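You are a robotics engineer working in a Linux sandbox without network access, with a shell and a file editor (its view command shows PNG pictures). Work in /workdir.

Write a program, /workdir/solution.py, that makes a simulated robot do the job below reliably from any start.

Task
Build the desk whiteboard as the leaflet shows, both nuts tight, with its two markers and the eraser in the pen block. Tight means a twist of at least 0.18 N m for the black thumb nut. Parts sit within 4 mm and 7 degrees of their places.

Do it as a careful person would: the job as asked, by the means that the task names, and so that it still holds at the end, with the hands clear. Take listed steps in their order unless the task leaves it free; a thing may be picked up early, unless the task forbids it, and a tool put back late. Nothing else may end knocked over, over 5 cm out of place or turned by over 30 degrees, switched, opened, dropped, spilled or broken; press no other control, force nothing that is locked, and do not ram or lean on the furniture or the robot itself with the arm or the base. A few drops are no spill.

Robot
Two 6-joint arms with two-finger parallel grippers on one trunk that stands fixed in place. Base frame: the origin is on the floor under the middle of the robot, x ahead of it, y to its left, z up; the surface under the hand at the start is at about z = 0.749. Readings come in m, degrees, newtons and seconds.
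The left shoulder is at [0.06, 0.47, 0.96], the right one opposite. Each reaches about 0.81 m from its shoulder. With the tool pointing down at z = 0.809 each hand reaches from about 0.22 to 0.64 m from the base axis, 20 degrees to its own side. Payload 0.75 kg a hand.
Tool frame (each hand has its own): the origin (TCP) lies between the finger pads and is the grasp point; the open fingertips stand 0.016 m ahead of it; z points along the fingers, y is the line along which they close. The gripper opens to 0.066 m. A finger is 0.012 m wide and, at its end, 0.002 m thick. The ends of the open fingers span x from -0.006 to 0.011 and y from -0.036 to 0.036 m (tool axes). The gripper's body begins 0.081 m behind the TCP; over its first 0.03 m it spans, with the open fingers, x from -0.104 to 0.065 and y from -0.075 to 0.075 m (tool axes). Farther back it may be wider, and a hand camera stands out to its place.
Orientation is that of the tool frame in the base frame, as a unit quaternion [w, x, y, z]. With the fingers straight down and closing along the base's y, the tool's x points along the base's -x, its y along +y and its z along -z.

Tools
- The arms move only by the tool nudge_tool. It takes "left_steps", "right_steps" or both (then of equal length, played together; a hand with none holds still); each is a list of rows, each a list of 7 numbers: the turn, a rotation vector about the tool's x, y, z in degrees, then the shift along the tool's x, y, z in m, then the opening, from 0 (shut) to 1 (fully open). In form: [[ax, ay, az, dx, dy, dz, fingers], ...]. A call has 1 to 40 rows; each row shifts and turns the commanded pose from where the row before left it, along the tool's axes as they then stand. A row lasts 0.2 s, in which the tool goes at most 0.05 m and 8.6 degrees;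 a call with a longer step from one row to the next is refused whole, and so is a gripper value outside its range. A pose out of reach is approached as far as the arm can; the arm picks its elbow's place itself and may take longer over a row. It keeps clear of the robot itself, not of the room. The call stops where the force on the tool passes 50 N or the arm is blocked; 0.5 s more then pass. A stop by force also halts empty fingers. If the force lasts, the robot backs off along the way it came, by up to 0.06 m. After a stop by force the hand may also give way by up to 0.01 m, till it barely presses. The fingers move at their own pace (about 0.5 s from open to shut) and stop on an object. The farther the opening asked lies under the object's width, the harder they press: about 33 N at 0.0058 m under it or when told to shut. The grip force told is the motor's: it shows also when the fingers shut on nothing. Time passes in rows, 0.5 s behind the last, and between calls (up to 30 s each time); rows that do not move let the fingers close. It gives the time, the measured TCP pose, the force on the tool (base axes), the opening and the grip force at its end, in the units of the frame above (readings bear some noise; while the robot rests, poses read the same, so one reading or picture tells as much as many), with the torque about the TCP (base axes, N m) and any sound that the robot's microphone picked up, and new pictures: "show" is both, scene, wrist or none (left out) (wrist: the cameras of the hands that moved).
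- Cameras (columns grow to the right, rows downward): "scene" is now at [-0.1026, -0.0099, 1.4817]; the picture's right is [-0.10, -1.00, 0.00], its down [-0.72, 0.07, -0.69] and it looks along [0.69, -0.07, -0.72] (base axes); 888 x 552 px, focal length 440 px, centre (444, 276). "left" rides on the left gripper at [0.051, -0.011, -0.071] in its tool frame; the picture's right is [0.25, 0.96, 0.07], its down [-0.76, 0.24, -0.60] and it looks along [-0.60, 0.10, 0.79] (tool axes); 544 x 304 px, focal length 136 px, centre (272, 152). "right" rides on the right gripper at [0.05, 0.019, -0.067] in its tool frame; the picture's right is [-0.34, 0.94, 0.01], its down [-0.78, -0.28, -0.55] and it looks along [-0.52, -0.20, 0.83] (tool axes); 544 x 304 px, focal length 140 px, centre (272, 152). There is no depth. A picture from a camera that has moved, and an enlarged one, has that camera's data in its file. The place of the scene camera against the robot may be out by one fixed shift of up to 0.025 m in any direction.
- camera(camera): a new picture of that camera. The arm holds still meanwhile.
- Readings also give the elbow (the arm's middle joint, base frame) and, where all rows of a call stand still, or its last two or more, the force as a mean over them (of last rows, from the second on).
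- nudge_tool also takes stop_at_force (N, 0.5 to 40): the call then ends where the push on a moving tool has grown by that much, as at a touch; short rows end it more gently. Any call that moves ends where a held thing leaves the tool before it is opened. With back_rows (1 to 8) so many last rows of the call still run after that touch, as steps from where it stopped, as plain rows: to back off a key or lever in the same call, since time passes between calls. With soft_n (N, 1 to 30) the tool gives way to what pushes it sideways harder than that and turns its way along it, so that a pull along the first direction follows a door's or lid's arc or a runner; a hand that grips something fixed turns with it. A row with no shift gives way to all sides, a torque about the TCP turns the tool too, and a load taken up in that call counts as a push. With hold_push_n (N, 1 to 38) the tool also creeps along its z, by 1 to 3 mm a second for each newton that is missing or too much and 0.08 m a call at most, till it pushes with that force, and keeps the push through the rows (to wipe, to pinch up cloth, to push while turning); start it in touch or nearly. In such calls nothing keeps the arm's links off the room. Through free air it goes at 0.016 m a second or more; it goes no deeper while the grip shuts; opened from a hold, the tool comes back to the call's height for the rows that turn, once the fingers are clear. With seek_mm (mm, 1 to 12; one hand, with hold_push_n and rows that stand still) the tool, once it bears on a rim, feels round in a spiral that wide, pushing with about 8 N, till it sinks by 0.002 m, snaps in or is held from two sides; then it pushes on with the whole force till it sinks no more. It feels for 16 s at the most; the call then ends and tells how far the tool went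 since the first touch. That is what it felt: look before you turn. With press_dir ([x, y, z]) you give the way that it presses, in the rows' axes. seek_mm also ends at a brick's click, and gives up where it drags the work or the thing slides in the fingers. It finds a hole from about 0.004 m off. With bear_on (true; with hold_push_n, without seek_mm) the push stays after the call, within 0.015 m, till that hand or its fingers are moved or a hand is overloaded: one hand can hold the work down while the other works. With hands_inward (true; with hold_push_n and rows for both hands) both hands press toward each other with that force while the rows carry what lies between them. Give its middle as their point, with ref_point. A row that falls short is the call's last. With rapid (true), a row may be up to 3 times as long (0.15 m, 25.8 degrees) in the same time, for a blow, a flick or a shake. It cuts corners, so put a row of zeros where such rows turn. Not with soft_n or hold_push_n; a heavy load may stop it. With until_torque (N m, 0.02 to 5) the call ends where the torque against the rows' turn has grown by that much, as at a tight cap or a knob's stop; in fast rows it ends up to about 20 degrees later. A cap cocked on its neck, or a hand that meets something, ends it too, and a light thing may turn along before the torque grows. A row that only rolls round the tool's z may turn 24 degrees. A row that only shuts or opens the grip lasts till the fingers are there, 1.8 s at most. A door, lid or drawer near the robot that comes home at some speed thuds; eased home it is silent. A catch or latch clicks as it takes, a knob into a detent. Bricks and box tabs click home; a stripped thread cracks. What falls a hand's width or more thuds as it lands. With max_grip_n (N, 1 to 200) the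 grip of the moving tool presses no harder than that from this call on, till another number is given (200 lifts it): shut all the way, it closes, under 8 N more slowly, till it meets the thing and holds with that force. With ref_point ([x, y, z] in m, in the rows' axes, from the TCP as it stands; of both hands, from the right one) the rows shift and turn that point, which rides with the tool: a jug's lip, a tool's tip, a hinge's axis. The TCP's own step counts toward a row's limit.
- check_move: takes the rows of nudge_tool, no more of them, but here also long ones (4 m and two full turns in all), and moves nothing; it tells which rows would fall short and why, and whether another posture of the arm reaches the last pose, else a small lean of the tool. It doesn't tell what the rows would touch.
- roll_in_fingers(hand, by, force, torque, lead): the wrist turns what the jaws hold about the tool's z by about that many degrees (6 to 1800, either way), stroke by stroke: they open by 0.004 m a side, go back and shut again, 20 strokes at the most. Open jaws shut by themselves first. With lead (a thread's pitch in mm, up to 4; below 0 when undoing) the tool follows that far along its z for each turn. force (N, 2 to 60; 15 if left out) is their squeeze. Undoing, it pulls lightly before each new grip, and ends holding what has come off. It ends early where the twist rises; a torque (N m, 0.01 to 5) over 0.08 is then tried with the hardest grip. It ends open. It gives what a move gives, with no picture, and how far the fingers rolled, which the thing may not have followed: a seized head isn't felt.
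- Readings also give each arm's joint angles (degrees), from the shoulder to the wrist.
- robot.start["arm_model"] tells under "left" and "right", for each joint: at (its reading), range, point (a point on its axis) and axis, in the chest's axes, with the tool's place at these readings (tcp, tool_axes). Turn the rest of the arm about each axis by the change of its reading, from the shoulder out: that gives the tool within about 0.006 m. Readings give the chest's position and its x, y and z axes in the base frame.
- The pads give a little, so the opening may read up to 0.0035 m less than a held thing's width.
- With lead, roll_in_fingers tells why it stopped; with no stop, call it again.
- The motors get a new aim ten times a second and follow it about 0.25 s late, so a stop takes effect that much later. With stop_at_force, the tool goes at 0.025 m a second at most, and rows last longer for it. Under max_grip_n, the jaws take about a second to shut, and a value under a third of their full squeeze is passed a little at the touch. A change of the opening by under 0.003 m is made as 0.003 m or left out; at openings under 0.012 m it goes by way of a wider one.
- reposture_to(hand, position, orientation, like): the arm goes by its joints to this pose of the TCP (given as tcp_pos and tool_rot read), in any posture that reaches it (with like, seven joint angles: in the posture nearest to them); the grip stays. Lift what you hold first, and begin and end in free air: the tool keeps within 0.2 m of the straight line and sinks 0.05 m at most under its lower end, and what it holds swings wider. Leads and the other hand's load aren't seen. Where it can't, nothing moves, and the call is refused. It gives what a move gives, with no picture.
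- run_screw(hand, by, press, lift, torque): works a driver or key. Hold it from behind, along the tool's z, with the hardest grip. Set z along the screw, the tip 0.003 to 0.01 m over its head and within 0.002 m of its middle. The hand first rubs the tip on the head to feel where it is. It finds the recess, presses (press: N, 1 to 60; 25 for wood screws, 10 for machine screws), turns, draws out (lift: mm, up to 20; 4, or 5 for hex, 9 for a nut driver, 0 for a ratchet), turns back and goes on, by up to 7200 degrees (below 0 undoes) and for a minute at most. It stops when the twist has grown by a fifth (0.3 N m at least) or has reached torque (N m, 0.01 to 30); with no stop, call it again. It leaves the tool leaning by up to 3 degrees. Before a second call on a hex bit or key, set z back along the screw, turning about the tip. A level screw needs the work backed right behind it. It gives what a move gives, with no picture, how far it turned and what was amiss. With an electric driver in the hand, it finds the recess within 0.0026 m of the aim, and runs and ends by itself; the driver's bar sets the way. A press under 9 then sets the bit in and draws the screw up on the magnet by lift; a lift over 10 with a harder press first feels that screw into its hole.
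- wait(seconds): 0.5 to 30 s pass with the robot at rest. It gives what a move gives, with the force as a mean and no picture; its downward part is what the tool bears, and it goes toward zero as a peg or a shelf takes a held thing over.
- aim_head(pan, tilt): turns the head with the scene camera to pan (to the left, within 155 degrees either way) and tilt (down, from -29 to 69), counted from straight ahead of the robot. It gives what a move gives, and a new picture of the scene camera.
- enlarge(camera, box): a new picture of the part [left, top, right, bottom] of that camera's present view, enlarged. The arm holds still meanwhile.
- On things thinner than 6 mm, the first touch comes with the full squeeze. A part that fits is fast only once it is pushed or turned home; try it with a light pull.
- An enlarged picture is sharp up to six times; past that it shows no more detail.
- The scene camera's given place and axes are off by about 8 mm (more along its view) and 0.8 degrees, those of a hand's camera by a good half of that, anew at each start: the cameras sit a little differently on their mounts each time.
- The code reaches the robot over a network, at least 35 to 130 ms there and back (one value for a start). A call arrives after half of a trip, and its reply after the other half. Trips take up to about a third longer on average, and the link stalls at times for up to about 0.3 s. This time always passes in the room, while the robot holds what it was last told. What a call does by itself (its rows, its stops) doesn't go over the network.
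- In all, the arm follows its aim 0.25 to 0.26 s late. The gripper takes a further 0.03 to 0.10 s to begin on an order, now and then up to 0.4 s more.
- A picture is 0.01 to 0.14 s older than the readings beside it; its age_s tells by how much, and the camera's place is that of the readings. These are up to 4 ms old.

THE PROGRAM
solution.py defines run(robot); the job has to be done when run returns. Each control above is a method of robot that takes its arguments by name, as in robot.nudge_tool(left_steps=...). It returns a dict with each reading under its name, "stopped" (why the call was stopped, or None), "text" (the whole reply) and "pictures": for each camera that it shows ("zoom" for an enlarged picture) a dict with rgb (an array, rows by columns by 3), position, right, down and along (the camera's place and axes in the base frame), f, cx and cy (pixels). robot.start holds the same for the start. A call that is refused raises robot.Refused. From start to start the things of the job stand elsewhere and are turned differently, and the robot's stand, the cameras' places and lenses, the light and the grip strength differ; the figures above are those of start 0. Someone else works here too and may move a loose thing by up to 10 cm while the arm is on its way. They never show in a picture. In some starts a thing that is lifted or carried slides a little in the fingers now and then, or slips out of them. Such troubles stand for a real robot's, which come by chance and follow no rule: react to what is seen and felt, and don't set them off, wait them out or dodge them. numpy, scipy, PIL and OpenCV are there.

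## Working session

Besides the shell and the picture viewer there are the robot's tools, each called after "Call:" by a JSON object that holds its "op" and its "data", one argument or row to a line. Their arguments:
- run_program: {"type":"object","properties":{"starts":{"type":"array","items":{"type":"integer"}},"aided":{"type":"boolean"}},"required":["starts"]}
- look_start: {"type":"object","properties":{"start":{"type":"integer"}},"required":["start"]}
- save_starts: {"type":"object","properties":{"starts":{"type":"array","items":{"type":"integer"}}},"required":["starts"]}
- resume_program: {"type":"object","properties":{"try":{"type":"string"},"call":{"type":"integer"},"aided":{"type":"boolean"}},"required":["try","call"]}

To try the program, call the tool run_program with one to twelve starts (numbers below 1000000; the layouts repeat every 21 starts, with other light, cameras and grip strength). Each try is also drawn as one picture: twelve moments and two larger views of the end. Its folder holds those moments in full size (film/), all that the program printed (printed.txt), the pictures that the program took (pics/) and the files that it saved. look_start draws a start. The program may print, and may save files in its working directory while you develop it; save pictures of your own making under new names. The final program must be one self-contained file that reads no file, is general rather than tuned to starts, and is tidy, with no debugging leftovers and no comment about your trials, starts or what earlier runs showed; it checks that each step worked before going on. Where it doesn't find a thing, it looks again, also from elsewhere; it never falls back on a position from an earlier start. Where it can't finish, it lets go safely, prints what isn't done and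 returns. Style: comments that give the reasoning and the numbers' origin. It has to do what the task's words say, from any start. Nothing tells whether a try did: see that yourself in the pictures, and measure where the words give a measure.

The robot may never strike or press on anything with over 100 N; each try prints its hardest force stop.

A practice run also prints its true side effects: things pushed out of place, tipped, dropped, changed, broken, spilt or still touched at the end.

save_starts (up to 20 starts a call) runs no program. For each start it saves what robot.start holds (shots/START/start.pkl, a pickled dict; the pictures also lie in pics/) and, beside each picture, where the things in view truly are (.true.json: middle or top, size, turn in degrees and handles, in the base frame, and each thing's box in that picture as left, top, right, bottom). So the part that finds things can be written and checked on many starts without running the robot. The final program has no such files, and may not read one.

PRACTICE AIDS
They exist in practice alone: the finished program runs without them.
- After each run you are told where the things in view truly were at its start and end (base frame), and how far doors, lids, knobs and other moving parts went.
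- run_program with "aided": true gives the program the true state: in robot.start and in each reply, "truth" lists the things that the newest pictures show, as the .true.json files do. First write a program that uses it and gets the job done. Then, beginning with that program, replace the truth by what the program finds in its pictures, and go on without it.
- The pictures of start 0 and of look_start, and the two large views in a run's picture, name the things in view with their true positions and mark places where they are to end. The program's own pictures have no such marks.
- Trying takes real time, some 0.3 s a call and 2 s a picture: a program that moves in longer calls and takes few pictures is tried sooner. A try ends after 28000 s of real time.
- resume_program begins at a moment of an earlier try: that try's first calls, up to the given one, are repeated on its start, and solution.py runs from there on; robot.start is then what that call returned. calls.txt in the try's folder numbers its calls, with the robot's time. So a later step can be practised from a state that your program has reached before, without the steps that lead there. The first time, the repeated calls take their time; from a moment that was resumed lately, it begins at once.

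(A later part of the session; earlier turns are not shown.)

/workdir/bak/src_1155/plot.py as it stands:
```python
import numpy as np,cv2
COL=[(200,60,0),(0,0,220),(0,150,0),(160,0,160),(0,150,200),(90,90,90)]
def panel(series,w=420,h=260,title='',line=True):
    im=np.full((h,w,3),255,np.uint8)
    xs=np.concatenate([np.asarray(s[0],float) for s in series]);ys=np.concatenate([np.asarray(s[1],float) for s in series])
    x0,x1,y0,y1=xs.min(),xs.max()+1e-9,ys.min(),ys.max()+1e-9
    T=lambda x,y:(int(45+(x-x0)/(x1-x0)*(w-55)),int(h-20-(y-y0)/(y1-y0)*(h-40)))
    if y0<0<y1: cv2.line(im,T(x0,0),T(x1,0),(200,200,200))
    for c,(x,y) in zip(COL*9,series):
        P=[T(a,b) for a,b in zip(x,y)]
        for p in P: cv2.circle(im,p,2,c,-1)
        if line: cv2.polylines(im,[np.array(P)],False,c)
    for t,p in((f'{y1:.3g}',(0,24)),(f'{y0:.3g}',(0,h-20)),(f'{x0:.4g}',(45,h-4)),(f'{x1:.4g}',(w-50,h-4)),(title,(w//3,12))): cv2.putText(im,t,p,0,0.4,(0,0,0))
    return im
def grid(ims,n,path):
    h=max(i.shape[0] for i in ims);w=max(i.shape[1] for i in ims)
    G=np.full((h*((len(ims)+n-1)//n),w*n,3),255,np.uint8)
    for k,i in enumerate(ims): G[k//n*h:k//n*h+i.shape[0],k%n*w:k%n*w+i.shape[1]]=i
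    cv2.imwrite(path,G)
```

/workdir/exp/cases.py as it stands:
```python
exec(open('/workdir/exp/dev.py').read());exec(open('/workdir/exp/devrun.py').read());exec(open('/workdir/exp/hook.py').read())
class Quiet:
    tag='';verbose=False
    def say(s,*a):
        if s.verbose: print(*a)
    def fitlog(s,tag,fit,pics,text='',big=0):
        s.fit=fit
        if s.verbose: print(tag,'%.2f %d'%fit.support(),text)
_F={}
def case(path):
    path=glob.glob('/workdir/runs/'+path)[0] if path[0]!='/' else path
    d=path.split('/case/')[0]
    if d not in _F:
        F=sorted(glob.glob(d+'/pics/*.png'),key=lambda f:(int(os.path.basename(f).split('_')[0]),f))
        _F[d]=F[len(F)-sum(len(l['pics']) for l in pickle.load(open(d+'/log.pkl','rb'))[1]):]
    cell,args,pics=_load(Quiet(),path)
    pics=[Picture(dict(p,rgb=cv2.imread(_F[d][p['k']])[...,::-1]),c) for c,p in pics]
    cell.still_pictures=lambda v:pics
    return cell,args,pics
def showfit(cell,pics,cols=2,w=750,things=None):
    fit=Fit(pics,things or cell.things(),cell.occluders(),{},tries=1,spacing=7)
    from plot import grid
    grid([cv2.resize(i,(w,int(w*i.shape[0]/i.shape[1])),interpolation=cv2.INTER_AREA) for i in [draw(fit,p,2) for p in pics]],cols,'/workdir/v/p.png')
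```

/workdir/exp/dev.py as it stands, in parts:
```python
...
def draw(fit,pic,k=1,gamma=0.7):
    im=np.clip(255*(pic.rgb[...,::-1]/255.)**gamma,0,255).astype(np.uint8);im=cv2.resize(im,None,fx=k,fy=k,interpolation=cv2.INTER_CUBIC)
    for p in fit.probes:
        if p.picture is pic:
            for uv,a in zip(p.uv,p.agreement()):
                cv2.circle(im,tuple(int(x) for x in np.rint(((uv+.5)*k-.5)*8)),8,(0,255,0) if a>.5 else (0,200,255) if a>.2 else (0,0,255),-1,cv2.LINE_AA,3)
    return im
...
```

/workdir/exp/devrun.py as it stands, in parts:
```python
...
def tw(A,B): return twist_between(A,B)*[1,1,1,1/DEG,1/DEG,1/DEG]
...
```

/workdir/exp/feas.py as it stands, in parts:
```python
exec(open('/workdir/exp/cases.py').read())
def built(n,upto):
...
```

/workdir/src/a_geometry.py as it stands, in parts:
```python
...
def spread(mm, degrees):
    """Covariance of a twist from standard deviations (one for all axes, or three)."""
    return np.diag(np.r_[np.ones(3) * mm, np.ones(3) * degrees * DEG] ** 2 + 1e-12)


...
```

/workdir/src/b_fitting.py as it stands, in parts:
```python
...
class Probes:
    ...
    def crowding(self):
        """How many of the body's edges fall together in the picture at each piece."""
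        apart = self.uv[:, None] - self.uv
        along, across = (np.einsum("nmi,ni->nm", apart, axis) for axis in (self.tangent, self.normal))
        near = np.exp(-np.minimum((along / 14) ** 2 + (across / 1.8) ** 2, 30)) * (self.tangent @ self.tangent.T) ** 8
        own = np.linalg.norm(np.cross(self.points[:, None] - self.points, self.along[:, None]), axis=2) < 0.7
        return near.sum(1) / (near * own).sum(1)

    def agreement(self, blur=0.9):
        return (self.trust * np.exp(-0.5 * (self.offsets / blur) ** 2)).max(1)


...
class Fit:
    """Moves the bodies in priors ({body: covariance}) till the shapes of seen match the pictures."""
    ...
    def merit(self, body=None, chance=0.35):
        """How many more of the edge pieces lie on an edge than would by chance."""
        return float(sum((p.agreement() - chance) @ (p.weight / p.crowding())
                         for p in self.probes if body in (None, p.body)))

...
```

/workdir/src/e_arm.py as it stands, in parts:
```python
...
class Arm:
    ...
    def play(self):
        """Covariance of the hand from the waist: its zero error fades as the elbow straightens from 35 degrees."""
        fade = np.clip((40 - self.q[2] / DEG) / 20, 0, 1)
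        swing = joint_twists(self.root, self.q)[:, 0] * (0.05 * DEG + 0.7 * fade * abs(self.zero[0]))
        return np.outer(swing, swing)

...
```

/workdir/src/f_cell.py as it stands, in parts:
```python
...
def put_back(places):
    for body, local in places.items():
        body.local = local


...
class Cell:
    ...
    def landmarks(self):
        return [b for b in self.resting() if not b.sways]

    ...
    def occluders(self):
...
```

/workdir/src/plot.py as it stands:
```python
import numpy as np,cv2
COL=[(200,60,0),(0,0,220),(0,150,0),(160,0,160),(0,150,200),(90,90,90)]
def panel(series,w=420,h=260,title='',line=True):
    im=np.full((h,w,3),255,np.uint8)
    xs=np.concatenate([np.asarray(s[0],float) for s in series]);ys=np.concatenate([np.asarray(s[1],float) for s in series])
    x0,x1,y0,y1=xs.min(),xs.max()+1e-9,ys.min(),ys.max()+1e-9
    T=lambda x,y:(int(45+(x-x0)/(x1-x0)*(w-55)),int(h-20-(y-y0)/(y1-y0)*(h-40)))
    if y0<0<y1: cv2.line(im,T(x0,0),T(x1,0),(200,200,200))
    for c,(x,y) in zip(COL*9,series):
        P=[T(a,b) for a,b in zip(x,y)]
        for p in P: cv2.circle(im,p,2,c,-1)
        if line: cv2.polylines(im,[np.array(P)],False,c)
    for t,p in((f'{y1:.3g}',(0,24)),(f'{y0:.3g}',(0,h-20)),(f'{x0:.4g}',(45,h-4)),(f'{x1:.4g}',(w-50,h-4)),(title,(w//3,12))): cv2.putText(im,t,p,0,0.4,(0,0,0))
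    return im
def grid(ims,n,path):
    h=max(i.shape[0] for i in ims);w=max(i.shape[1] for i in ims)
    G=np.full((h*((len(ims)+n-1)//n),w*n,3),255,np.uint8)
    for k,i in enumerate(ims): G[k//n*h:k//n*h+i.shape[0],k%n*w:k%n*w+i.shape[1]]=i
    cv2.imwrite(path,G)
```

View /workdir/v/p.png

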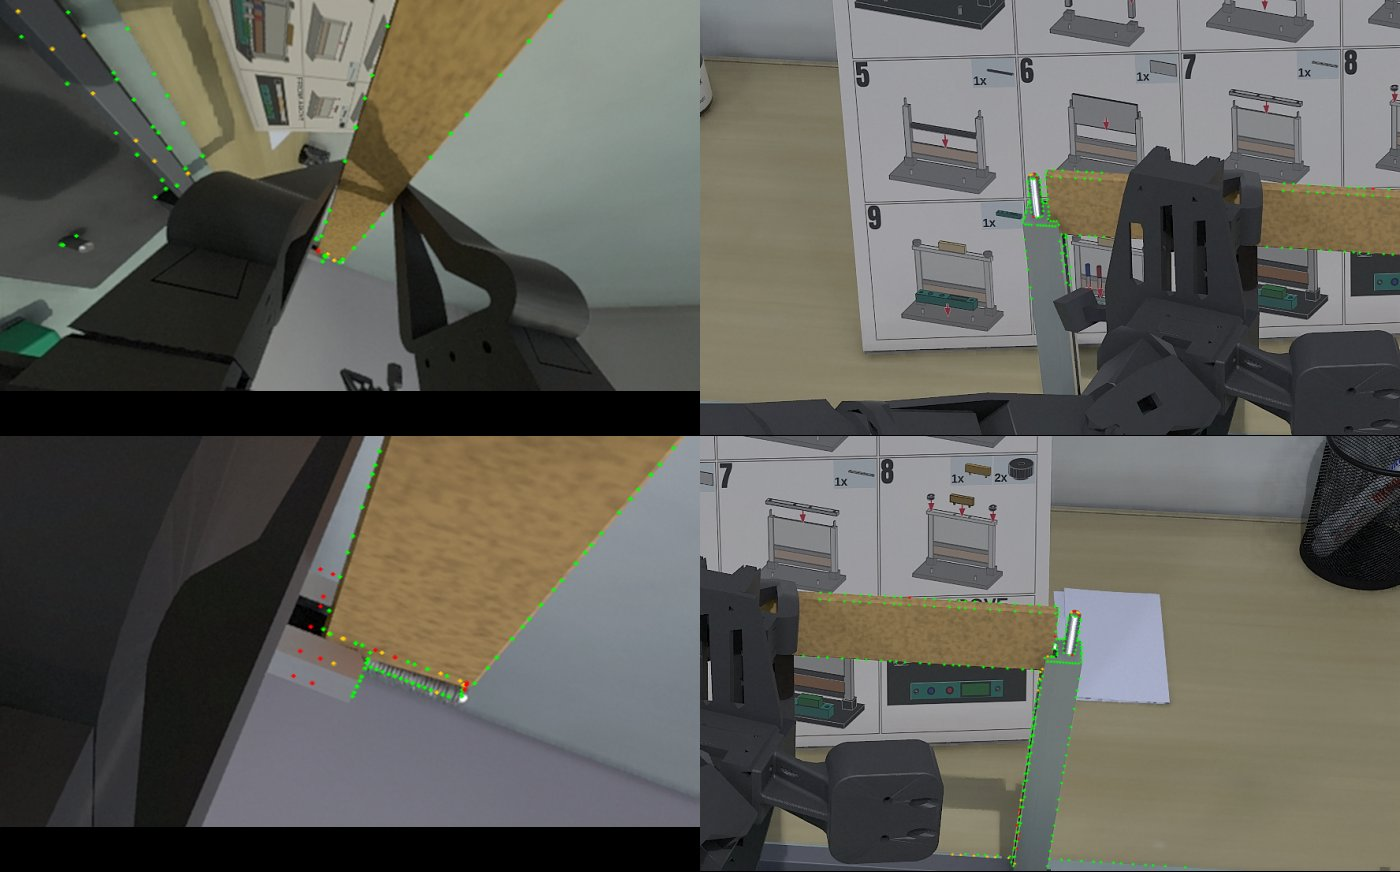

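```bash
cd /workdir && cat exp/dev.py | head -5; cat > /tmp/c1.py <<'E'
exec(open('/workdir/exp/cases.py').read())
import sys
for nm,body in (('0430','cork'),('0537','rail')):
    cell,(priors,mishap),pics=case('029_start110/case/%s*'%nm)
    part=list(mishap)[0];arm=[a for a in cell.arms if a.load][0]
    others=cell.occluders();seen=[*priors,*(b for b in cell.landmarks() if b not in priors)]
    pr={**priors,arm.hand:arm.doubt+arm.play()};before={n:n.local for n in pr};H=arm.hand.T
    for tag,P in (('usual',pr),('rare',{**pr,**mishap}),('hand',{**pr,arm.hand:spread(3,1)})):
        put_back(before);f=Fit(pics,seen,others,P,tries=24,spacing=7)
        print(nm,tag,'%.1f'%f.merit(),'hand',tw(H,arm.hand.T),'part',tw(before[part],part.local))
        print('    ',[(pics.index(p.picture),p.body.name,round(float((p.agreement()-.35)@(p.weight/p.crowding())),1)) for p in f.probes])
        if tag!='hand':
            ims=[draw(f,p,2) for p in pics if p.camera is cell.eye]
            cv2.imwrite('/tmp/%s_%s.png'%(nm,tag),ims[0])
E
OMP_NUM_THREADS=1 python3 /tmp/c1.py; python3 - <<'E'
import cv2,numpy as np
r=[]
for nm,(x,y) in (('0430',(800,280)),('0537',(800,380))):
    r.append(np.hstack([cv2.resize(cv2.imread('/tmp/%s_%s.png'%(nm,t))[y:y+240,x:x+350],None,fx=2,fy=2,interpolation=cv2.INTER_CUBIC) for t in('usual','rare')]))
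cv2.imwrite('/workdir/v/p.png',np.vstack(r))
E
```

```text
import sys,glob,json,pickle,time,os
sys.path.insert(0,'/workdir/src');sys.path.insert(0,'/workdir/exp')
from plot import panel,grid
for _f in sorted(glob.glob('/workdir/src/[a-k]_*.py')): exec(compile(open(_f).read(),_f,'exec'))
np.set_printoptions(precision=2,suppress=True,linewidth=200)
0430 usual 174.9 hand [-0.12  0.3   0.2  -0.02 -0.05  0.  ] part [-0.1   0.01  0.18 -0.19 -0.02  0.06]
     [(0, 'cork', 9.6), (0, 'post', 0.9), (0, 'foot', 6.6), (0, 'framing board', 1.2), (1, 'cork', 21.6), (1, 'post', 42.7), (2, 'cork', 18.2), (2, 'post', 1.5), (3, 'cork', 21.7), (3, 'post', 51.0)]
0430 rare 183.2 hand [-0.52 -0.12  0.31  0.06 -0.13 -0.02] part [ 0.87  0.25  2.13 -3.31  0.25  0.93]
     [(0, 'cork', 8.5), (0, 'post', 1.8), (0, 'foot', 6.7), (0, 'framing board', 1.2), (1, 'cork', 25.9), (1, 'post', 42.7), (2, 'cork', 11.4), (2, 'post', 1.6), (3, 'cork', 31.8), (3, 'post', 51.5)]
0430 hand 174.8 hand [-0.24  0.48  0.23 -0.04 -0.09 -0.  ] part [-0.24  0.02  0.29 -0.18 -0.03  0.06]
     [(0, 'cork', 9.4), (0, 'post', 0.9), (0, 'foot', 6.5), (0, 'framing board', 1.2), (1, 'cork', 21.0), (1, 'post', 42.7), (2, 'cork', 18.6), (2, 'post', 1.3), (3, 'cork', 21.6), (3, 'post', 51.7)]
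0537 usual 111.8 hand [ 0.21 -0.09 -0.04 -0.05  0.04  0.  ] part [ 0.02 -0.06  0.33 -0.04  0.26 -0.03]
     [(0, 'rail', 7.4), (0, 'foot', 0.0), (0, 'framing board', -0.4), (1, 'rail', 23.9), (1, 'post', 65.3), (3, 'rail', 11.3), (3, 'post', 4.2)]
0537 rare 125.4 hand [ 0.22 -0.3  -0.29 -0.03  0.05 -0.03] part [-0.05 -0.67  1.44  3.01  0.56  1.8 ]
     [(0, 'rail', 4.8), (0, 'foot', -0.0), (0, 'framing board', -0.4), (1, 'rail', 36.2), (1, 'post', 64.8), (3, 'rail', 14.6), (3, 'post', 5.5)]
0537 hand 124.9 hand [ 5.43  0.66 -2.62 -0.09  2.34  0.47] part [-0.11 -0.19  0.53  0.14 -0.38  0.11]
     [(0, 'rail', 7.3), (0, 'foot', -0.9), (0, 'framing board', 1.1), (1, 'rail', 34.8), (1, 'post', 65.4), (3, 'rail', 14.4), (3, 'post', 2.9)]
```

View /workdir/v/p.png

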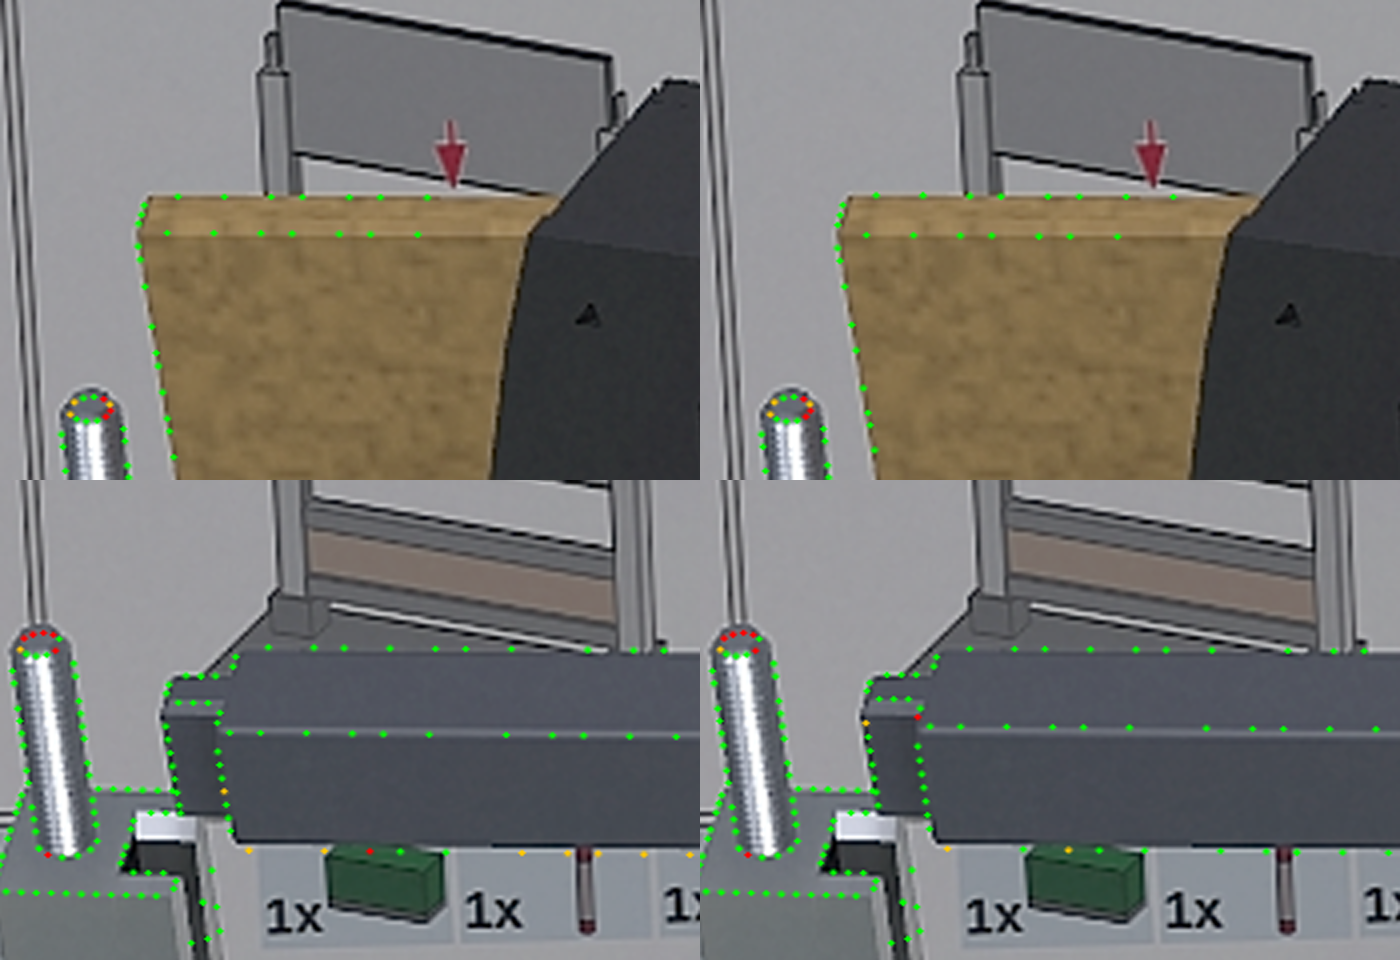

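```bash
cd /workdir && cat src/g_finding.py
```

```text
# ----------------------------------------------------------------------------
# Finding things. Every way in which a part can lie on the desk is tried at
# every spot of its colour; the edges in the picture then pick among these.
# ----------------------------------------------------------------------------
# Ranges of log(red / green), log(blue / green) and log(green), less those of the framing board in the
# same picture, which takes out the light and the camera's cast. They reach 3.5 standard deviations each way.
COLOURS = {"post": (0.03, 0.23, -0.32, 0.12, -3, 0.5), "rail": (0, 0.14, 0.03, 0.2, -1.4, -0.25),
           "cork": (0.2, 0.6, -0.8, -0.07, -1.6, 0), "panel": (0.015, 0.16, -0.09, 0.12, -0.6, 0.8),
           "bar": (0.02, 0.15, 0, 0.13, -0.8, 0.4), "sign": (0.05, 0.52, -4, -0.52, -1.2, 0.7),
           "block": (-3, -0.4, -0.22, 0.45, -1.4, 0.45), "eraser": (-3, -0.35, -1.5, 0, -1.2, 0.5),
           "nut": (-0.02, 0.17, -0.04, 0.22, -3, -0.62), "blue marker": (-1.2, 0.3, 0.5, 2, -1.8, -0.3),
           "red marker": (0.65, 2.5, -1.6, 0.9, -2.2, -0.6)}
STANDING, LYING, UPSIDE_DOWN, ON_END = np.eye(3), ry(90 * DEG), ry(math.pi), rx(90 * DEG)
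# The faces that a part may rest on, each with the turn (degrees) after which it looks the same again.
RESTS = {post_shape: [(STANDING, 90), (LYING, 360)], rail_shape: [(STANDING, 180)],
         cork_shape: [(STANDING, 180), (LYING, 180)], panel_shape: [(STANDING, 180), (LYING, 180)],
         bar_shape: [(STANDING, 180), (LYING, 180)], sign_shape: [(STANDING, 180), (LYING, 360)],
         nut_shape: [(STANDING, 1), (LYING, 360)], block_shape: [(STANDING, 180), (LYING, 360)],
         marker_shape: [(STANDING, 1), (LYING, 360)], eraser_shape: [(STANDING, 180), (LYING, 360), (ON_END, 360)]}
# Turns that hardly change a part's outline: a close look at groove, holes, pegs, collar or felt tells them apart.
LOOKALIKES = {post_shape: [rz(k * 90 * DEG) for k in (1, 2, 3)], rail_shape: [LYING], sign_shape: [UPSIDE_DOWN],
              nut_shape: [UPSIDE_DOWN], block_shape: [rz(math.pi), UPSIDE_DOWN, rx(math.pi)],
              eraser_shape: [LYING, UPSIDE_DOWN, LYING.T]}
DESK = (-300, 170, -480, 480)      # where parts may lie (x0, x1, y0, y1): 10 cm round the board, or to the desk's edge


def plain_post_shape(shape):
    """A post without its groove, whose many lines would fit any long edge."""
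    shape.box(0, 0, 0, POST_BODY, 18, 18)
    shape.rod(0, 0, POST_BODY, POST_LENGTH, 3, rings=())


def tones(rgb):
    red, green, blue = np.moveaxis(np.log(rgb + 8), -1, 0)
    return np.stack([red - green, blue - green, green], -1)


def hull_corners(T, hull):
    return apply(T, hull[:3] + hull[3:] * np.array(list(itertools.product(SIDES, repeat=3))))


def core(part):
    """The box of a part that has its colour: its body, or a marker's cap."""
    return part.shape.hulls[int(part.recipe is marker_shape)]


def turn_per_mm(hull):
    """The turns about a box's axes that move its corners by 1 mm."""
    return np.minimum(1 / np.hypot(hull[[4, 5, 3]], hull[[5, 3, 4]]), 0.06)


class Clues:
    """The colours and edges in a picture, outside of the things that are known already."""

    BINS = 12
    SIDES = unit(np.array([v for v in itertools.product((-3, -1, 1, 3), repeat=3) if np.abs(v).sum() < 6]))

    def __init__(self, cell, picture, known):
        self.picture, eye = picture, picture.camera.T[:3, 3]
        spots = cell.spot(*np.mgrid[-210:100:15, -370:380:15, 1:2].reshape(3, -1))
        spots = spots[picture.shows(spots) & unhidden(eye, spots, known)]
        if len(spots) > 25:
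            picture.camera.cast = np.median(tones(picture.sample(picture.project(spots)[0])), axis=0)
        self.tones = tones(cv2.blur(picture.smooth, (3, 3))) - picture.camera.cast
        self.covered = np.pad(np.zeros(picture.size[::-1] - 2, np.uint8), 1, constant_values=2)
        for body in known:
            for hull in body.shape.hulls[body in (cell.board, cell.foot):]:      # parts may lie on their plates
                uv, depth = picture.project(hull_corners(body.T, grown(hull, 0.7)))
                if depth.min() > 10:
                    cv2.fillConvexPoly(self.covered, cv2.convexHull(np.rint(uv).astype(np.int32)), 1 + (body is not cell.board))
        self.distances = None

    def edge_distances(self):
        """For each direction of an edge, how far every pixel is from one."""
        if self.distances is None:
            image = cv2.GaussianBlur(self.picture.smooth, (0, 0), 0.8)
            dx, dy = (cv2.Sobel(image, cv2.CV_32F, *order) for order in ((1, 0), (0, 1)))
            limit = 8 * (3.5 + 2.5 * self.picture.grain)
            found = cv2.Canny((8 * dx).astype(np.int16), (8 * dy).astype(np.int16), limit, 2 * limit, L2gradient=True)
            v, u = np.nonzero(found & (self.covered < 2))
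            slope = np.angle(-((dx[v, u] + 1j * dy[v, u]) ** 2).sum(1)) / (2 * math.pi) * self.BINS
            self.distances = np.zeros((self.BINS,) + found.shape, np.float32)
            for k in range(self.BINS):
                near = np.abs((slope - k + self.BINS / 2) % self.BINS - self.BINS / 2) < 0.95
                plain = np.ones_like(found)
                plain[v[near], u[near]] = 0
                self.distances[k] = cv2.distanceTransform(plain, cv2.DIST_L2, 3)
        return self.distances

    def pixels(self, q):
        lens, depth = self.picture, np.maximum(q[2], 1)
        u, v = (np.clip(float(lens.f) * q[k] / depth + float(lens.centre[k] + 0.5), 0, lens.size[k] - 1).astype(np.int32)
                for k in (0, 1))
        return v * int(lens.size[0]) + u

    def in_camera(self, T, points, shift=1):
        C = (inverse(self.picture.camera.T) @ T)[:, :3].astype(np.float32)
        return C.transpose(1, 0, 2) @ np.column_stack([points, np.full(len(points), shift)]).T.astype(np.float32)

    def colour_map(self, part):
        """1 where a pixel has the part's colour, -1 where it has another, 0 where something known is in the way."""
        limits = np.array(COLOURS[part.name], float)
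        match = cv2.inRange(self.tones, limits[::2], limits[1::2])
        match = cv2.morphologyEx(cv2.medianBlur(match, 3), cv2.MORPH_CLOSE, np.ones((7, 7), np.uint8))
        return np.where(self.covered, 0, np.where(match, 1, -1)).astype(np.int8).ravel()

    def colour(self, colours, T, points):
        return colours[self.pixels(self.in_camera(T, points))].mean(1)

    def edges(self, T, pieces, shown, blur):
        """For each pose, how much more often than by chance these edge pieces have an edge within about blur mm."""
        q, d = self.in_camera(T, pieces[:, :3]), self.in_camera(T, pieces[:, 3:6], 0)
        across = np.array([d[i] * q[j] - d[j] * q[i] for i, j in ((1, 2), (2, 0), (0, 1))])
        q += across * (pieces[:, 7].astype(np.float32) / np.sqrt((across * across).sum(0) + 1e-6))
        k = (np.arctan2(-across[0], across[1]) * (self.BINS / math.pi) + (self.BINS + 0.5)).astype(np.int32) % self.BINS
        pixels = self.pixels(q)
        off = self.edge_distances().reshape(self.BINS, -1)[k, pixels] / (float(blur * self.picture.f) / np.maximum(q[2], 1) + 0.5)
        side = (np.einsum("nji,nj->ni", T[:, :3, :3], self.picture.camera.T[:3, 3] - T[:, :3, 3]) @ self.SIDES.T).argmax(1)
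        return ((1 / (1 + off ** 2) ** 2 - 0.25) * (shown[side] & (self.covered.ravel()[pixels] < 2))).mean(1)

    def resting_poses(self, cell, part, colours, area, R, period):
        """Poses on a grid over the area, fine enough for no edge to be more than about 2 mm off."""
        hull, found = core(part), []
        xy = np.mgrid[area[0]:area[1]:3.0, area[2]:area[3]:3.0].reshape(2, -1).T
        on_plate, on_board = ((np.abs(xy - b.shape.hulls[0, :2] / cell.scale) < b.shape.hulls[0, 3:5] / cell.scale).all(1)
                              for b in (cell.foot, cell.board))
        middles = cell.spot(*xy.T, PLATE * on_plate + BOARD * (on_board - 1.0))
        middles += EZ * ((hull[:3] - part.shape.corners) @ R[2]).max()
        middles = middles[colours[self.pixels(self.in_camera(np.eye(4)[None], middles))[0]] >= 0]
        ends = hull[:3] + np.outer((-0.8, -0.3, 0.3, 0.8), hull[3:] * (np.arange(3) == hull[3:].argmax()))
        for yaw in np.arange(0, period * DEG, 4 / np.linalg.norm((R * hull[3:])[:2])):
            T = poses(middles - rz(yaw) @ R @ hull[:3], np.broadcast_to(rz(yaw) @ R, (len(middles), 3, 3)))
            found.append(T[self.colour(colours, T, ends) > 0.2].astype(np.float32))
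        return np.vstack(found)

    def candidates(self, cell, part, area):
        """For each face that the part may rest on, level or leaning: the few poses that the picture favours most."""
        hull, colours = core(part), self.colour_map(part)
        pieces = made(plain_post_shape, cell.scale).pieces if part.recipe is post_shape else part.shape.pieces
        taken = joined([boxes_of([b for b in cell.resting() if b is not cell.board]),
                        placed(cell.board.T, surroundings(cell.scale)[1:5])])
        inside = hull[:3] + hull[3:] * RANDOM.uniform(-0.8, 0.8, (24, 3))
        odds = 1 / np.sqrt(pieces[:, 14])
        pieces = pieces[RANDOM.choice(len(pieces), 200, p=odds / odds.sum())]
        shown = np.array([~part.shape.hides(1e4 * side, pieces[:, :3], -0.06) for side in self.SIDES]) | (pieces[:, 7] != 0)
        for R, period in RESTS[part.recipe]:
            T = self.resting_poses(cell, part, colours, area, R, period)
            globals().get("COUNTS", []).append(len(T))  #DEV
            if not len(T):
                continue
            for few, keep in ((30, 10000), (120, 1500)):
                score = [self.edges(T[k:k + 2000], pieces[:few], shown[:, :few], 3.5) for k in range(0, len(T), 2000)]
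                T = T[np.argsort(-np.concatenate(score))[:keep]]
            T = T[clearance(placed(T, hull[None]), taken, 1) > -5]
            for leaning in (0, 1) if len(T) else ():
                T = self.apart(T.astype(float), part, 3, 24)
                steps = np.r_[1, 1, 0, turn_per_mm(hull) * np.maximum(np.abs(R[2]), 1.5 * leaning)]
                for blur in (4, 4, 3, 3, 3, 2, 2, 1.5, 1.5)[4 - 4 * leaning:]:
                    move = RANDOM.normal(size=(16, len(T), 6)) * steps * 0.45 * blur * (RANDOM.random((16, len(T), 6)) < 0.6)
                    move[0] = 0
                    turn = Rotation.from_rotvec(move[..., 3:].reshape(-1, 3)).as_matrix().reshape(16, -1, 3, 3)
                    tried = shifted(T @ poses(hull[:3] - turn @ hull[:3], turn), move[..., :3]).reshape(-1, 4, 4)
                    score = self.edges(tried, pieces, shown, blur) + 0.1 * self.colour(colours, tried, inside)
                    T = tried.reshape(16, -1, 4, 4)[score.reshape(16, -1).argmax(0), range(len(T))]
                T = T[np.argsort(-score.reshape(16, -1).max(0))]
                yield R is not STANDING, leaning, self.apart(T, part, 5, 4)

    @staticmethod
    def apart(T, part, by, count):
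        spots, kept = T[:, :3, :3] @ part.shape.corners.T + T[:, :3, 3:], []
        left = np.arange(len(T))
        while len(left) and len(kept) < count:
            kept.append(left[0])
            left = left[np.linalg.norm(spots[left] - spots[left[0]], axis=1).max(1) > by]
        return T[kept]


def come_to_rest(cell, part, eye):
    """One picture leaves the distance open: slide the part along the line of sight till something bears it."""
    floors = cell.scale * spans((-200, -105, 335, 365, 0, 4), (-195, -181, -210, -130, 0, 5))      # of the holders
    bearers = placed(cell.board.T, np.vstack([surroundings(cell.scale)[0], cell.board.shape.hulls[[0, 5, 6]],
                                              cell.foot.shape.hulls[0], floors]))
    T = shifted(np.tile(part.T, (200, 1, 1)), np.linspace(-30, 30, 200)[:, None] * unit(part.middle - eye))
    free = np.flatnonzero(clearance(placed(T, part.shape.hulls), bearers, 2) > -0.15)
    if len(free):
        part.T = T[free[-1]]


def depth_doubt(body, eye, mm):
    """Covariance of a shift along the line of sight."""
    sight = np.r_[mm * unit(body.middle - eye.T[:3, 3]), 0, 0, 0]
    return np.outer(sight, sight)


def best_pose(part, guesses, pictures, others, prior, tries=4):
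    """Fit the part from each of the guesses, and leave it at the best; prior(part) is the doubt of a guess."""
    results = []
    for T in guesses:
        part.T = T
        fit = Fit(pictures, [part], others, {part: prior(part)}, tries=tries, rounds=2 + (tries > 4), spacing=5)
        merit = fit.merit(chance=0.45)
        # Most parts stand as they will in the end, so any other attitude has to fit clearly better.
        results.append((merit - 0.6 * math.sqrt(abs(merit)) * (part.T[2, 2] < 0.6), fit, part.T))
    globals().get("MERITS", []).append([(round(r[0], 1), round(r[1].support()[0], 2)) for r in results])  #DEV
    merit, fit, part.T = max(results, key=lambda result: result[0])
    return merit, fit


def lying_doubt(part, mm, leaning=1):
    """Covariance of a part whose corners may be so many mm off."""
    turns = mm * turn_per_mm(core(part)) / DEG * np.maximum(np.abs(part.T[2, :3]), leaning)
    return doubt_about(part, part.T @ pose(core(part)[:3]), spread(mm, turns))


def lookalikes(part, T):
    turns = [STANDING] + LOOKALIKES.get(part.recipe, [])
    return [T @ turned_about(np.eye(4), part.shape.middle if part.recipe is eraser_shape else core(part)[:3] * EZ, R)
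            for R in turns]


def search(cell, part, picture, area):
    """Put the part where the picture most likely shows it in that area; tells whether it does show there."""
    part.found = False
    known, eye = cell.occluders(), picture.camera.T[:3, 3]
    best = 0, 0, part.T, True
    for fallen, leaning, guesses in Clues(cell, picture, known).candidates(cell, part, area):
        guesses = [T for guess in guesses for T in lookalikes(part, guess)]
        best_pose(part, guesses, [picture], known, lambda p: lying_doubt(p, 1.5, leaning))
        merit, fit = best_pose(part, lookalikes(part, part.T), [picture], known, lambda p: lying_doubt(p, 2.5, leaning), 8)
        come_to_rest(cell, part, eye)
        merit *= 1 - 0.2 * leaning       # the freedom to lean would improve any fit a little
        best = max(best, (merit, fit.least_support(part), part.T, bool(leaning)), key=lambda found: found[0])
        if fit.support()[0] > 0.72 and merit > 6:
            break
    merit, support, part.T, part.sways = best
    part.found = merit > (8 if part.recipe is post_shape else 2.2) and support > 0.42
    cell.robot.say("  search", part.name, "m %.1f s %.2f" % (merit, support), part.found, "lean" * part.sways, np.rint(apply(inverse(cell.board.T), part.middle) / cell.scale), "up", part.T[:3, 2])  #DEV
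    globals()["LAST"] = best  #DEV
    return part.found


def area_about(cell, part, by):
    x, y, _ = apply(inverse(cell.board.T), part.middle) / cell.scale
    return x - by, x + by, y - by, y + by


def find_board(cell):
    """The foot is the one dark oblong on the desk; the board's own edges then place the scene camera against it."""
    picture, told = cell.snap(cell.eye), cell.eye.T
    grid = np.moveaxis(np.mgrid[200:900:4, -560:560:4, 775:776], 0, -1)[:, :, 0]
    shade = tones(picture.sample(picture.project(grid)[0]))[..., 2]
    yaws, contrast = np.arange(-30, 31, 2) * DEG, []
    for yaw in yaws:
        xy = np.moveaxis(np.mgrid[-180:181:4, -180:181:4], 0, -1) @ rz(yaw)[:2, :2]
        out = np.concatenate([xy, -xy], -1) - (66, 146, 66, 146)
        masks = [out.max(-1) < -6] + [(out[..., k] > 0) & (out.max(-1) < 18) for k in range(4)]
        inside, *rims = (cv2.filter2D(shade, -1, mask / mask.sum()) for mask in masks)
        contrast.append((np.min(rims, axis=0) + np.mean(rims, axis=0) / 2 - 1.5 * inside) * picture.shows(grid, 60))
    contrast, fixtures = np.array(contrast), [cell.foot, cell.board]
    for _ in range(4):
        k, i, j = best_of(-contrast)
        contrast[:, max(i - 8, 0):i + 8, max(j - 8, 0):j + 8] = 0
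        cell.board.T = pose((*grid[i, j, :2], 749 + BOARD), rz(yaws[k]))
        cell.eye.T = told
        for seen, share in (([cell.foot], 1), ([cell.foot], 0.5), (fixtures, 0.4), (fixtures, 0.2)):
            # Turning the camera about the foot keeps the foot, which is placed already, where it is in the picture.
            doubt = doubt_about(cell.eye, cell.foot.T, spread(7, [1.5, 1.5, 3.5])) + depth_doubt(cell.foot, cell.eye, 35)
            fit = Fit([picture], seen, fixtures, {cell.eye: share ** 2 * doubt}, tries=30, spacing=4)
        cell.robot.say("  board", grid[i, j], fit.support())  #DEV
        if fit.support()[0] > 0.5:
            cell.board.found = True
            return
    raise Setback("the framing board with the foot is not to be seen")


def panorama(cell):
    """The whole desk, put together from six enlarged pictures."""
    lens = cell.eye.lens
    wide, high = (lens.size // 3).tolist()
    top = int(np.clip(lens.project(cell.spot(-40, 0, 20))[0][1] - high, 0, high))
    tiles = [[cell.robot.enlarge(camera="scene", box=[u, v, u + wide, v + high])["pictures"]["zoom"]
              for u in (0, wide, 2 * wide)] for v in (top, top + high)]
    return Picture({**tiles[0][0], "rgb": np.vstack([np.hstack([t["rgb"] for t in row]) for row in tiles])}, cell.eye)


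def look_over(cell, picture):
    """See that the loose parts still lie where they did, and look for those that don't."""
    loose, known = [p for p in cell.parts if p.parent is cell.board], cell.occluders()
    for part in loose:
        if part.found:
            before = part.local
            fit = Fit([picture], [part], known, {part: lying_doubt(part, 0.6)}, tries=3, rounds=2, spacing=5)
            part.local = before
            if fit.least_support(part) < 0.36 and fit.support()[1] > 15:
                part.lose()
                cell.robot.say("  gone", part.name, "%.2f %d" % fit.support(), "%.2f" % fit.least_support(part))  #DEV
    for part in loose:
        if not part.found:
            # Posts mirror the desk and have no colour of their own: far from their last place, much passes for one.
            last = part.local
            search(cell, part, picture, area_about(cell, part, 190) if part.recipe is post_shape else DESK)
            if not part.found or any(norm(part.middle - spot) < 12 for spot in part.mirages):
                part.found, part.local = False, last


def look_again(cell):
    picture = panorama(cell)
    cell.follow_board(picture)
    cell.follow_foot(picture)
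    look_over(cell, picture)


def first_look(cell):
    find_board(cell)
    picture, fixtures = panorama(cell), cell.things()
    Fit([picture], fixtures, fixtures, {cell.eye: doubt_about(cell.eye, cell.foot.T, spread(2, 0.5))}, spacing=6)
    cell.parts = [Part(name, recipe, cell.scale, cell.board) for name, recipe in KIT]
    for part in cell.parts:
        part.T = pose(cell.spot(0, 350, 0))       # the search for the posts begins round their holders
    for _ in range(2):
        look_over(cell, picture)
    for part in cell.parts:
        if part.recipe is post_shape and not part.found:
            part.haunts = [pose(cell.spot(x, 350, 0)) for x in (40, -40)]
    cell.robot.fitlog("first", Fit([picture], cell.things(), cell.things(), {}, tries=1), [picture], big=True)  #DEV


def look_at(cell, points, part=None):
    """Bring a hand's camera close to these points, on another side than the scene camera and out of its way."""
    middle, eye, options = points.mean(0), cell.eye.T[:3, 3], []
    rays = (points[:8, None] + unit(eye - points[:8])[:, None] * np.arange(50, 500, 50)[:, None]).reshape(-1, 3)
    rays, others = placed(np.eye(4), np.hstack([rays, 0 * rays + 15])), [b for b in cell.resting() if b is not part]
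    for arm in cell.arms:
        q = cell.viewpoints(arm, middle, (110, 210), 32, 1200)
        q = q[np.argsort(np.abs(q - arm.planned).max(1))[:30]]
        places = (forward(arm.base, q) @ arm.camera.local)[:, :3, 3]
        for posture, place, room in zip(q, places, clearance(arm_boxes(arm.base, q, OPEN), rays)):
            cost = (4 * (1 - unhidden(place, points, others).mean()) + 1.5 * (room < 0) + norm(place - middle) / 100
                    + 2 * (unit(place - middle) @ unit(eye - middle)) ** 2 + 0.5 * np.abs(posture - arm.planned).max())
            options.append((cost + max(38 - posture[2] / DEG, 0) / 10, arm, posture))
    if not options:
        raise Setback("no hand's camera gets near enough")
    _, arm, posture = min(options, key=lambda option: option[0])
    cell.park(cell.other(arm))
    arm.opening = OPEN
    cell.go(arm, posture)
    cell.robot.tag = "look"  #DEV
    cell.survey({}, [(arm.camera, None)])
    return arm


def inspect(cell, part):
    """Measure a loose part from two sides, which also shows the way round that it lies."""
    arm = look_at(cell, corners(part), part)
    views = [(cell.eye, around(corners(part), 10)), (arm.camera, around(corners(part), 22), 3)]
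    size = part.shape.high - part.shape.low
    if part.recipe in (post_shape, rail_shape):
        ends = apply(part.T, part.shape.middle + np.outer(SIDES, (size / 2 - 15) * (size == size.max())))
        end = ends[0] if part.recipe is post_shape else min(ends, key=lambda end: norm(end - arm.camera.T[:3, 3]))
        views.append((arm.camera, around(end, 25), 4))
    pictures, others = cell.still_pictures(views), cell.occluders()

    def fitted(guesses):
        fit = best_pose(part, guesses, pictures, others, lambda p: lying_doubt(p, 2) + depth_doubt(p, cell.eye, 5), 8)[1]
        cell.robot.fitlog("inspect " + part.name, fit, pictures, "%s least %.3f hand %.3f %s" % ([int(m[0]) for m in MERITS[-1]], fit.least_support(part), fit.support(part, arm.camera)[0], tw(before, part.T)))  #DEV
        return min(fit.least_support(part), fit.support(part, arm.camera)[0])

    before, leaning = part.T, part.sways
    support = fitted(lookalikes(part, before))
    if leaning or support < 0.55:
        guesses, area = [part.T], area_about(cell, part, 40)
        for picture in pictures[:2]:
            if search(cell, part, picture, area):
                guesses += lookalikes(part, part.T)
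        support = fitted(guesses)
    if support < 0.44:
        part.T = before
        part.mirages.append(part.middle)
        part.lose()
        raise Setback(f"the {part.name} is not where it was seen")
    part.found, part.haunts = True, []


def seek(cell, part, views):
    """Look for a part with the hands' cameras, first where the scene camera can't see."""
    spots = cell.spot(*np.mgrid[DESK[0] + 50:DESK[1] - 30:20, DESK[2] + 40:DESK[3] - 30:20, 8:9].reshape(3, -1))
    spots = spots[clearance(placed(poses(spots, np.tile(STANDING, (len(spots), 1, 1))), np.zeros((1, 6))),
                            cell.obstacles()) > 5]
    worth = 1.0 + 30 * ~unhidden(cell.eye.T[:3, 3], spots, cell.resting() + [cell.DECK])
    for spot in part.mirages:
        worth += 200 * (np.linalg.norm((spots - spot)[:, :2], axis=1) < 40)
    close = np.linalg.norm(spots[:, None] - spots, axis=2) < 70
    for _ in range(views):
        near = close[np.argmax(close @ worth)]
        targets = spots[RANDOM.choice(len(spots), 16, p=near * worth / (near @ worth))]
        worth[near] *= 0.3
        try:
            arm = look_at(cell, targets)
        except Setback:
            continue
        picture = cell.snap(arm.camera, around(targets, np.ptp(part.shape.corners, axis=0).max() / 2), 3)
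        if search(cell, part, picture, DESK):
            break
        worth[picture.shows(spots, 25) & unhidden(arm.camera.T[:3, 3], spots, cell.occluders())] *= 0.01
    for arm in cell.arms:
        cell.park(arm)
```

```bash
cd /workdir && grep -n "^def \|^class \|    def " src/a_geometry.py src/d_kinematics.py src/h_plan.py | cut -d: -f3- | tr '\n' ';' | sed 's/    def /./g; s/def //g; s/self, //g'; sed -n '/^def doubt_about/,/^$/p; /^def spread/,/^$/p' src/a_geometry.py; sed -n '/    def hides/,/^class/p' src/a_geometry.py
```

```text
rx(a):;ry(a):;rz(a):;rotation(v):;rotation_vector(R):;unit(v):;norm(v):;best_of(cost):;pose(p=(0, 0, 0), R=None):;poses(p, R):;inverse(T):;apply(T, points):;shifted(T, by):;back(T, by=42.0):;up(T, by):;twisted(T, twist):;twist_between(A, B):;turned_about(T, point, R):;heading(T):;spread(mm, degrees):;doubt_about(body, T, cov):;class Shape:;.__init__(scale=1.0):;._add(points, along, reach, radius=0.0, sides=(EZ * 0, EZ * 0)):;.edge(a, b, radius=0.0, sides=(EZ * 0, EZ * 0)):;.ring(x, y, z, radius):;.outline(corners, z):;.opening(x, y, z, wide, long):;.prism(corners, z0, z1):;.solid(x, y, z0, z1, wide, long, radius=0.0):;.box(x, y, z0, z1, wide, long, radius=0.0):;.rod(x, y, z0, z1, radius, rings=(0, 1)):;.done(self):;.hides(eye, points, margin):;    .through(middle, half, ray):;class Body:;.__init__(name, shape=None, T=None, parent=None, margin=-0.06):;.T(self):;.T(T):;.middle(self):;.attach(parent):;.chain(self):;corners(body):;around(points, by):;about(axis, angles):;links(root, q):;forward(root, q):;joint_twists(root, q):;backward(root, T, flip):;reach(q):;slack(q):;ease(q):;spans(*rows):;grown(hulls, by):;fingers(gap):;placed(T, hulls):;joined(sets):;boxes_of(bodies):;hand_boxes(tool, gap, more=0.0):;arm_boxes(root, q, gap, load=None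, more=0.0):;box_gaps(a, b):;clearance(moving, fixed, enough=30.0):;own_room(q, load=None):;surroundings(scale):;route(start, goal, free, exits, tries=250):;.nearest(tree, q):;.branch(tree, k):;class Grips:;.__init__(part):;along_y(closing, width, z, ys, reach, cost=0.0):;rate(arm, ways, gaps, fixed, flips=SIDES, least=1.5):;best_swing(cell, nut, width):;class Plan:;.__init__(cell, job):;.stand_off(T, width):;.rate_building(arm, T, width):;.takings(self):;.outlook(self):;.meeting(giver, held, width, worth):;.meeting_place(giver, taker, grips, gaps, count=1200):;.onward(arm, held, width, patient):;.first_grip(self):;def spread(mm, degrees):
    """Covariance of a twist from standard deviations (one for all axes, or three)."""
    return np.diag(np.r_[np.ones(3) * mm, np.ones(3) * degrees * DEG] ** 2 + 1e-12)

def doubt_about(body, T, cov):
    """A covariance that is given in the frame T, as one of the body's twist."""
    R = T[:3, :3]
    A = np.block([[R, np.cross(R.T, body.T[:3, 3] - T[:3, 3]).T], [0 * R, R]])
    return A @ cov @ A.T

    def hides(self, eye, points, margin):
        """Which points (own frame) lie behind this shape from eye; margin grows the solids."""
        ray = points - eye
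        ray[np.abs(ray) < 1e-9] = 1e-9

        def through(middle, half, ray):
            a, b = (middle - half - eye) / ray, (middle + half - eye) / ray
            return np.maximum(np.minimum(a, b).max(1), 0), np.minimum(np.maximum(a, b).min(1), 1)

        near = np.flatnonzero(np.less(*through(self.middle, self.high - self.middle + 1 + abs(margin), ray)))
        hidden = np.zeros(len(points), bool)
        if not len(near):
            return hidden
        ray = ray[near]
        for box in self.boxes:
            if (np.abs(eye - box[:3]) > box[3:6] + 8).any():     # a camera's own housing hides nothing from it
                hidden[near] |= np.less(*through(box[:3], box[3:6] + margin - 0.33 * box[6], ray))
        for x, y, z0, z1, r in self.rods:
            enter, leave = through(np.array([x, y, (z0 + z1) / 2]), np.array([r, r, (z1 - z0) / 2]) + margin, ray)
            o = eye[:2] - (x, y)
            a, b = (ray[:, :2] ** 2).sum(1), ray[:, :2] @ o
            root = np.sqrt(np.maximum(b * b - a * (o @ o - (r + margin) ** 2), 0))
            hidden[near] |= np.maximum(enter, (-b - root) / a) < np.minimum(leave, (-b + root) / a)
        return hidden


class Body:
```

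```bash
cd /workdir && for d in runs/025_* runs/026_* runs/029_*; do echo -n "$d $(ls $d/case 2>/dev/null | wc -l): "; awk '/=====/{s=$6" "$7} /  seated \[/{printf "%s %s h%s | ", s, $NF, $(NF-4)}' $d/out.txt; echo; done; python3 exp/brief.py 029_start109 | cut -c1-220
```

```text
runs/025_start67 0: left post 0.80 h-0.1 | 
runs/025_start68 0: left post 0.70 h2.1 | 
runs/025_start73 65: left post 0.75 h0.4 | right post 0.79 h0.3 | lower rail 0.67 h3.4 | 
runs/026_start85 51: left post 0.71 h-0.2 | right post 0.70 h-0.4 | lower rail 0.35 h-10.2 | lower rail 0.82 h13.6 | 
runs/026_start88 100: left post 0.78 h-0.1 | right post 0.68 h-0.1 | lower rail 0.66 h-0.7 | cork  0.50 h0.4 | upper rail 0.67 h1.5 | panel  0.77 h1.6 | bar  0.93 h-0.4 | sign  0.92 h-1.6 | left nut 0.65 h1.3 | left nut 0.66 h-5.1 | left nut 0.65 h-4.6 | left nut 0.65 h-4.4 | left nut 0.65 h-4.8 | 
runs/026_start89 73: left post 0.73 h-0.9 | right post 0.65 h-0.6 | lower rail 0.70 h-1.0 | cork  0.50 h0.5 | upper rail 0.66 h0.5 | panel  0.42 h31.7 | 
runs/029_start109 136: left post 0.78 h-0.0 | right post 0.75 h0.1 | lower rail 0.65 h-0.9 | cork  0.50 h0.6 | upper rail 0.67 h1.0 | panel  0.84 h1.2 | bar  0.86 h0.4 | sign  0.87 h-0.9 | left nut 0.64 h1.7 | left nut 0.63 h-4.6 | right nut 0.63 h1.1 | right nut 0.64 h-4.4 | block  0.82 h0.5 | eraser  0.78 h0.6 | blue marker 0.82 h-0.8 | red marker 0.83 h-0.6 | 
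runs/029_start110 115: left post 0.78 h-0.5 | right post 0.75 h-0.1 | lower rail 0.67 h0.7 | cork  0.46 h-2.3 | upper rail 0.30 h4.9 | upper rail 0.37 h-1.7 | panel  0.12 h0.5 | panel  0.74 h26.6 | panel  0.41 h-2.3 | panel  0.37 h-2.7 | 
## runs/029_start109
 left post   86  62s ho 0 arr 1 ent 1 wig 0 least 0.56 insp 0.70 slid 2/1 lag 2 seat -0.0/0.78 foot 0 -0 -0 
 right post  144  55s ho 0 arr 1 ent 1 wig 0 least 0.66 insp 0.71 slid 1/1 lag 2 seat 0.1/0.75 foot 0 -0 -0 
 lower rail  200  88s ho 0 arr 2 ent 1 wig 3 least 0.49 insp 0.65 slid 1/6 lag 5 seat -0.9/0.65 foot 0 -0 -0 
 cork        278 117s ho 1 arr 2 ent 1 wig 0 least 0.60 insp 0.72 slid 1/2 lag 4 seat 0.6/0.50 foot -0 -0 -0 
 upper rail  367  63s ho 0 arr 1 ent 1 wig 0 least 0.57 insp 0.60 slid 2/1 lag 2 seat 1.0/0.67 foot -0 -0 -0 
 panel       433  99s ho 1 arr 2 ent 1 wig 0 least 0.67 insp 0.79 slid 1/1 lag 3 seat 1.2/0.84 foot -0 -0 -0 
 bar         527  69s ho 0 arr 2 ent 1 wig 0 least 0.81 insp 0.76 slid 1/0 lag 2 seat 0.4/0.86 foot -0 -0 -0 
 sign        585  56s ho 0 arr 1 ent 1 wig 0 least 0.67 insp 0.88 slid 1/1 lag 3 seat -0.9/0.87 foot -0 -0 -0 
 left nut    638 279s ho 0 arr 2 ent 1 wig 0 least 0.53 insp 0.71 slid 1/2 lag 3 seat 1.7/0.64 -4.6/0.63 foot -0 -0 -0 
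 right nut   769 382s ho 0 arr 2 ent 1 wig 0 least 0.44 insp 0.63 slid 1/1 lag 3 seat 1.1/0.63 -4.4/0.64 foot -0 0 -0 
 block       976  92s ho 1 arr 2 ent 1 wig 0 least 0.72 insp 0.81 slid 1/1 lag 2 seat 0.5/0.82 foot -0 0 -0 
 eraser      1062  68s ho 0 arr 2 ent 1 wig 2 least 0.51 insp 0.66 slid 2/2 lag 8 seat 0.6/0.78 foot 1 1 -0 
 blue marker 1117  60s ho 0 arr 1 ent 1 wig 0 least 0.59 insp 0.71 slid 1/2 lag 2 seat -0.8/0.82 foot 1 1 -0 
 red marker  1171  60s ho 0 arr 2 ent 1 wig 0 least 0.58 insp 0.69 slid 1/1 lag 3 seat -0.6/0.83 foot 1 1 -0 
```

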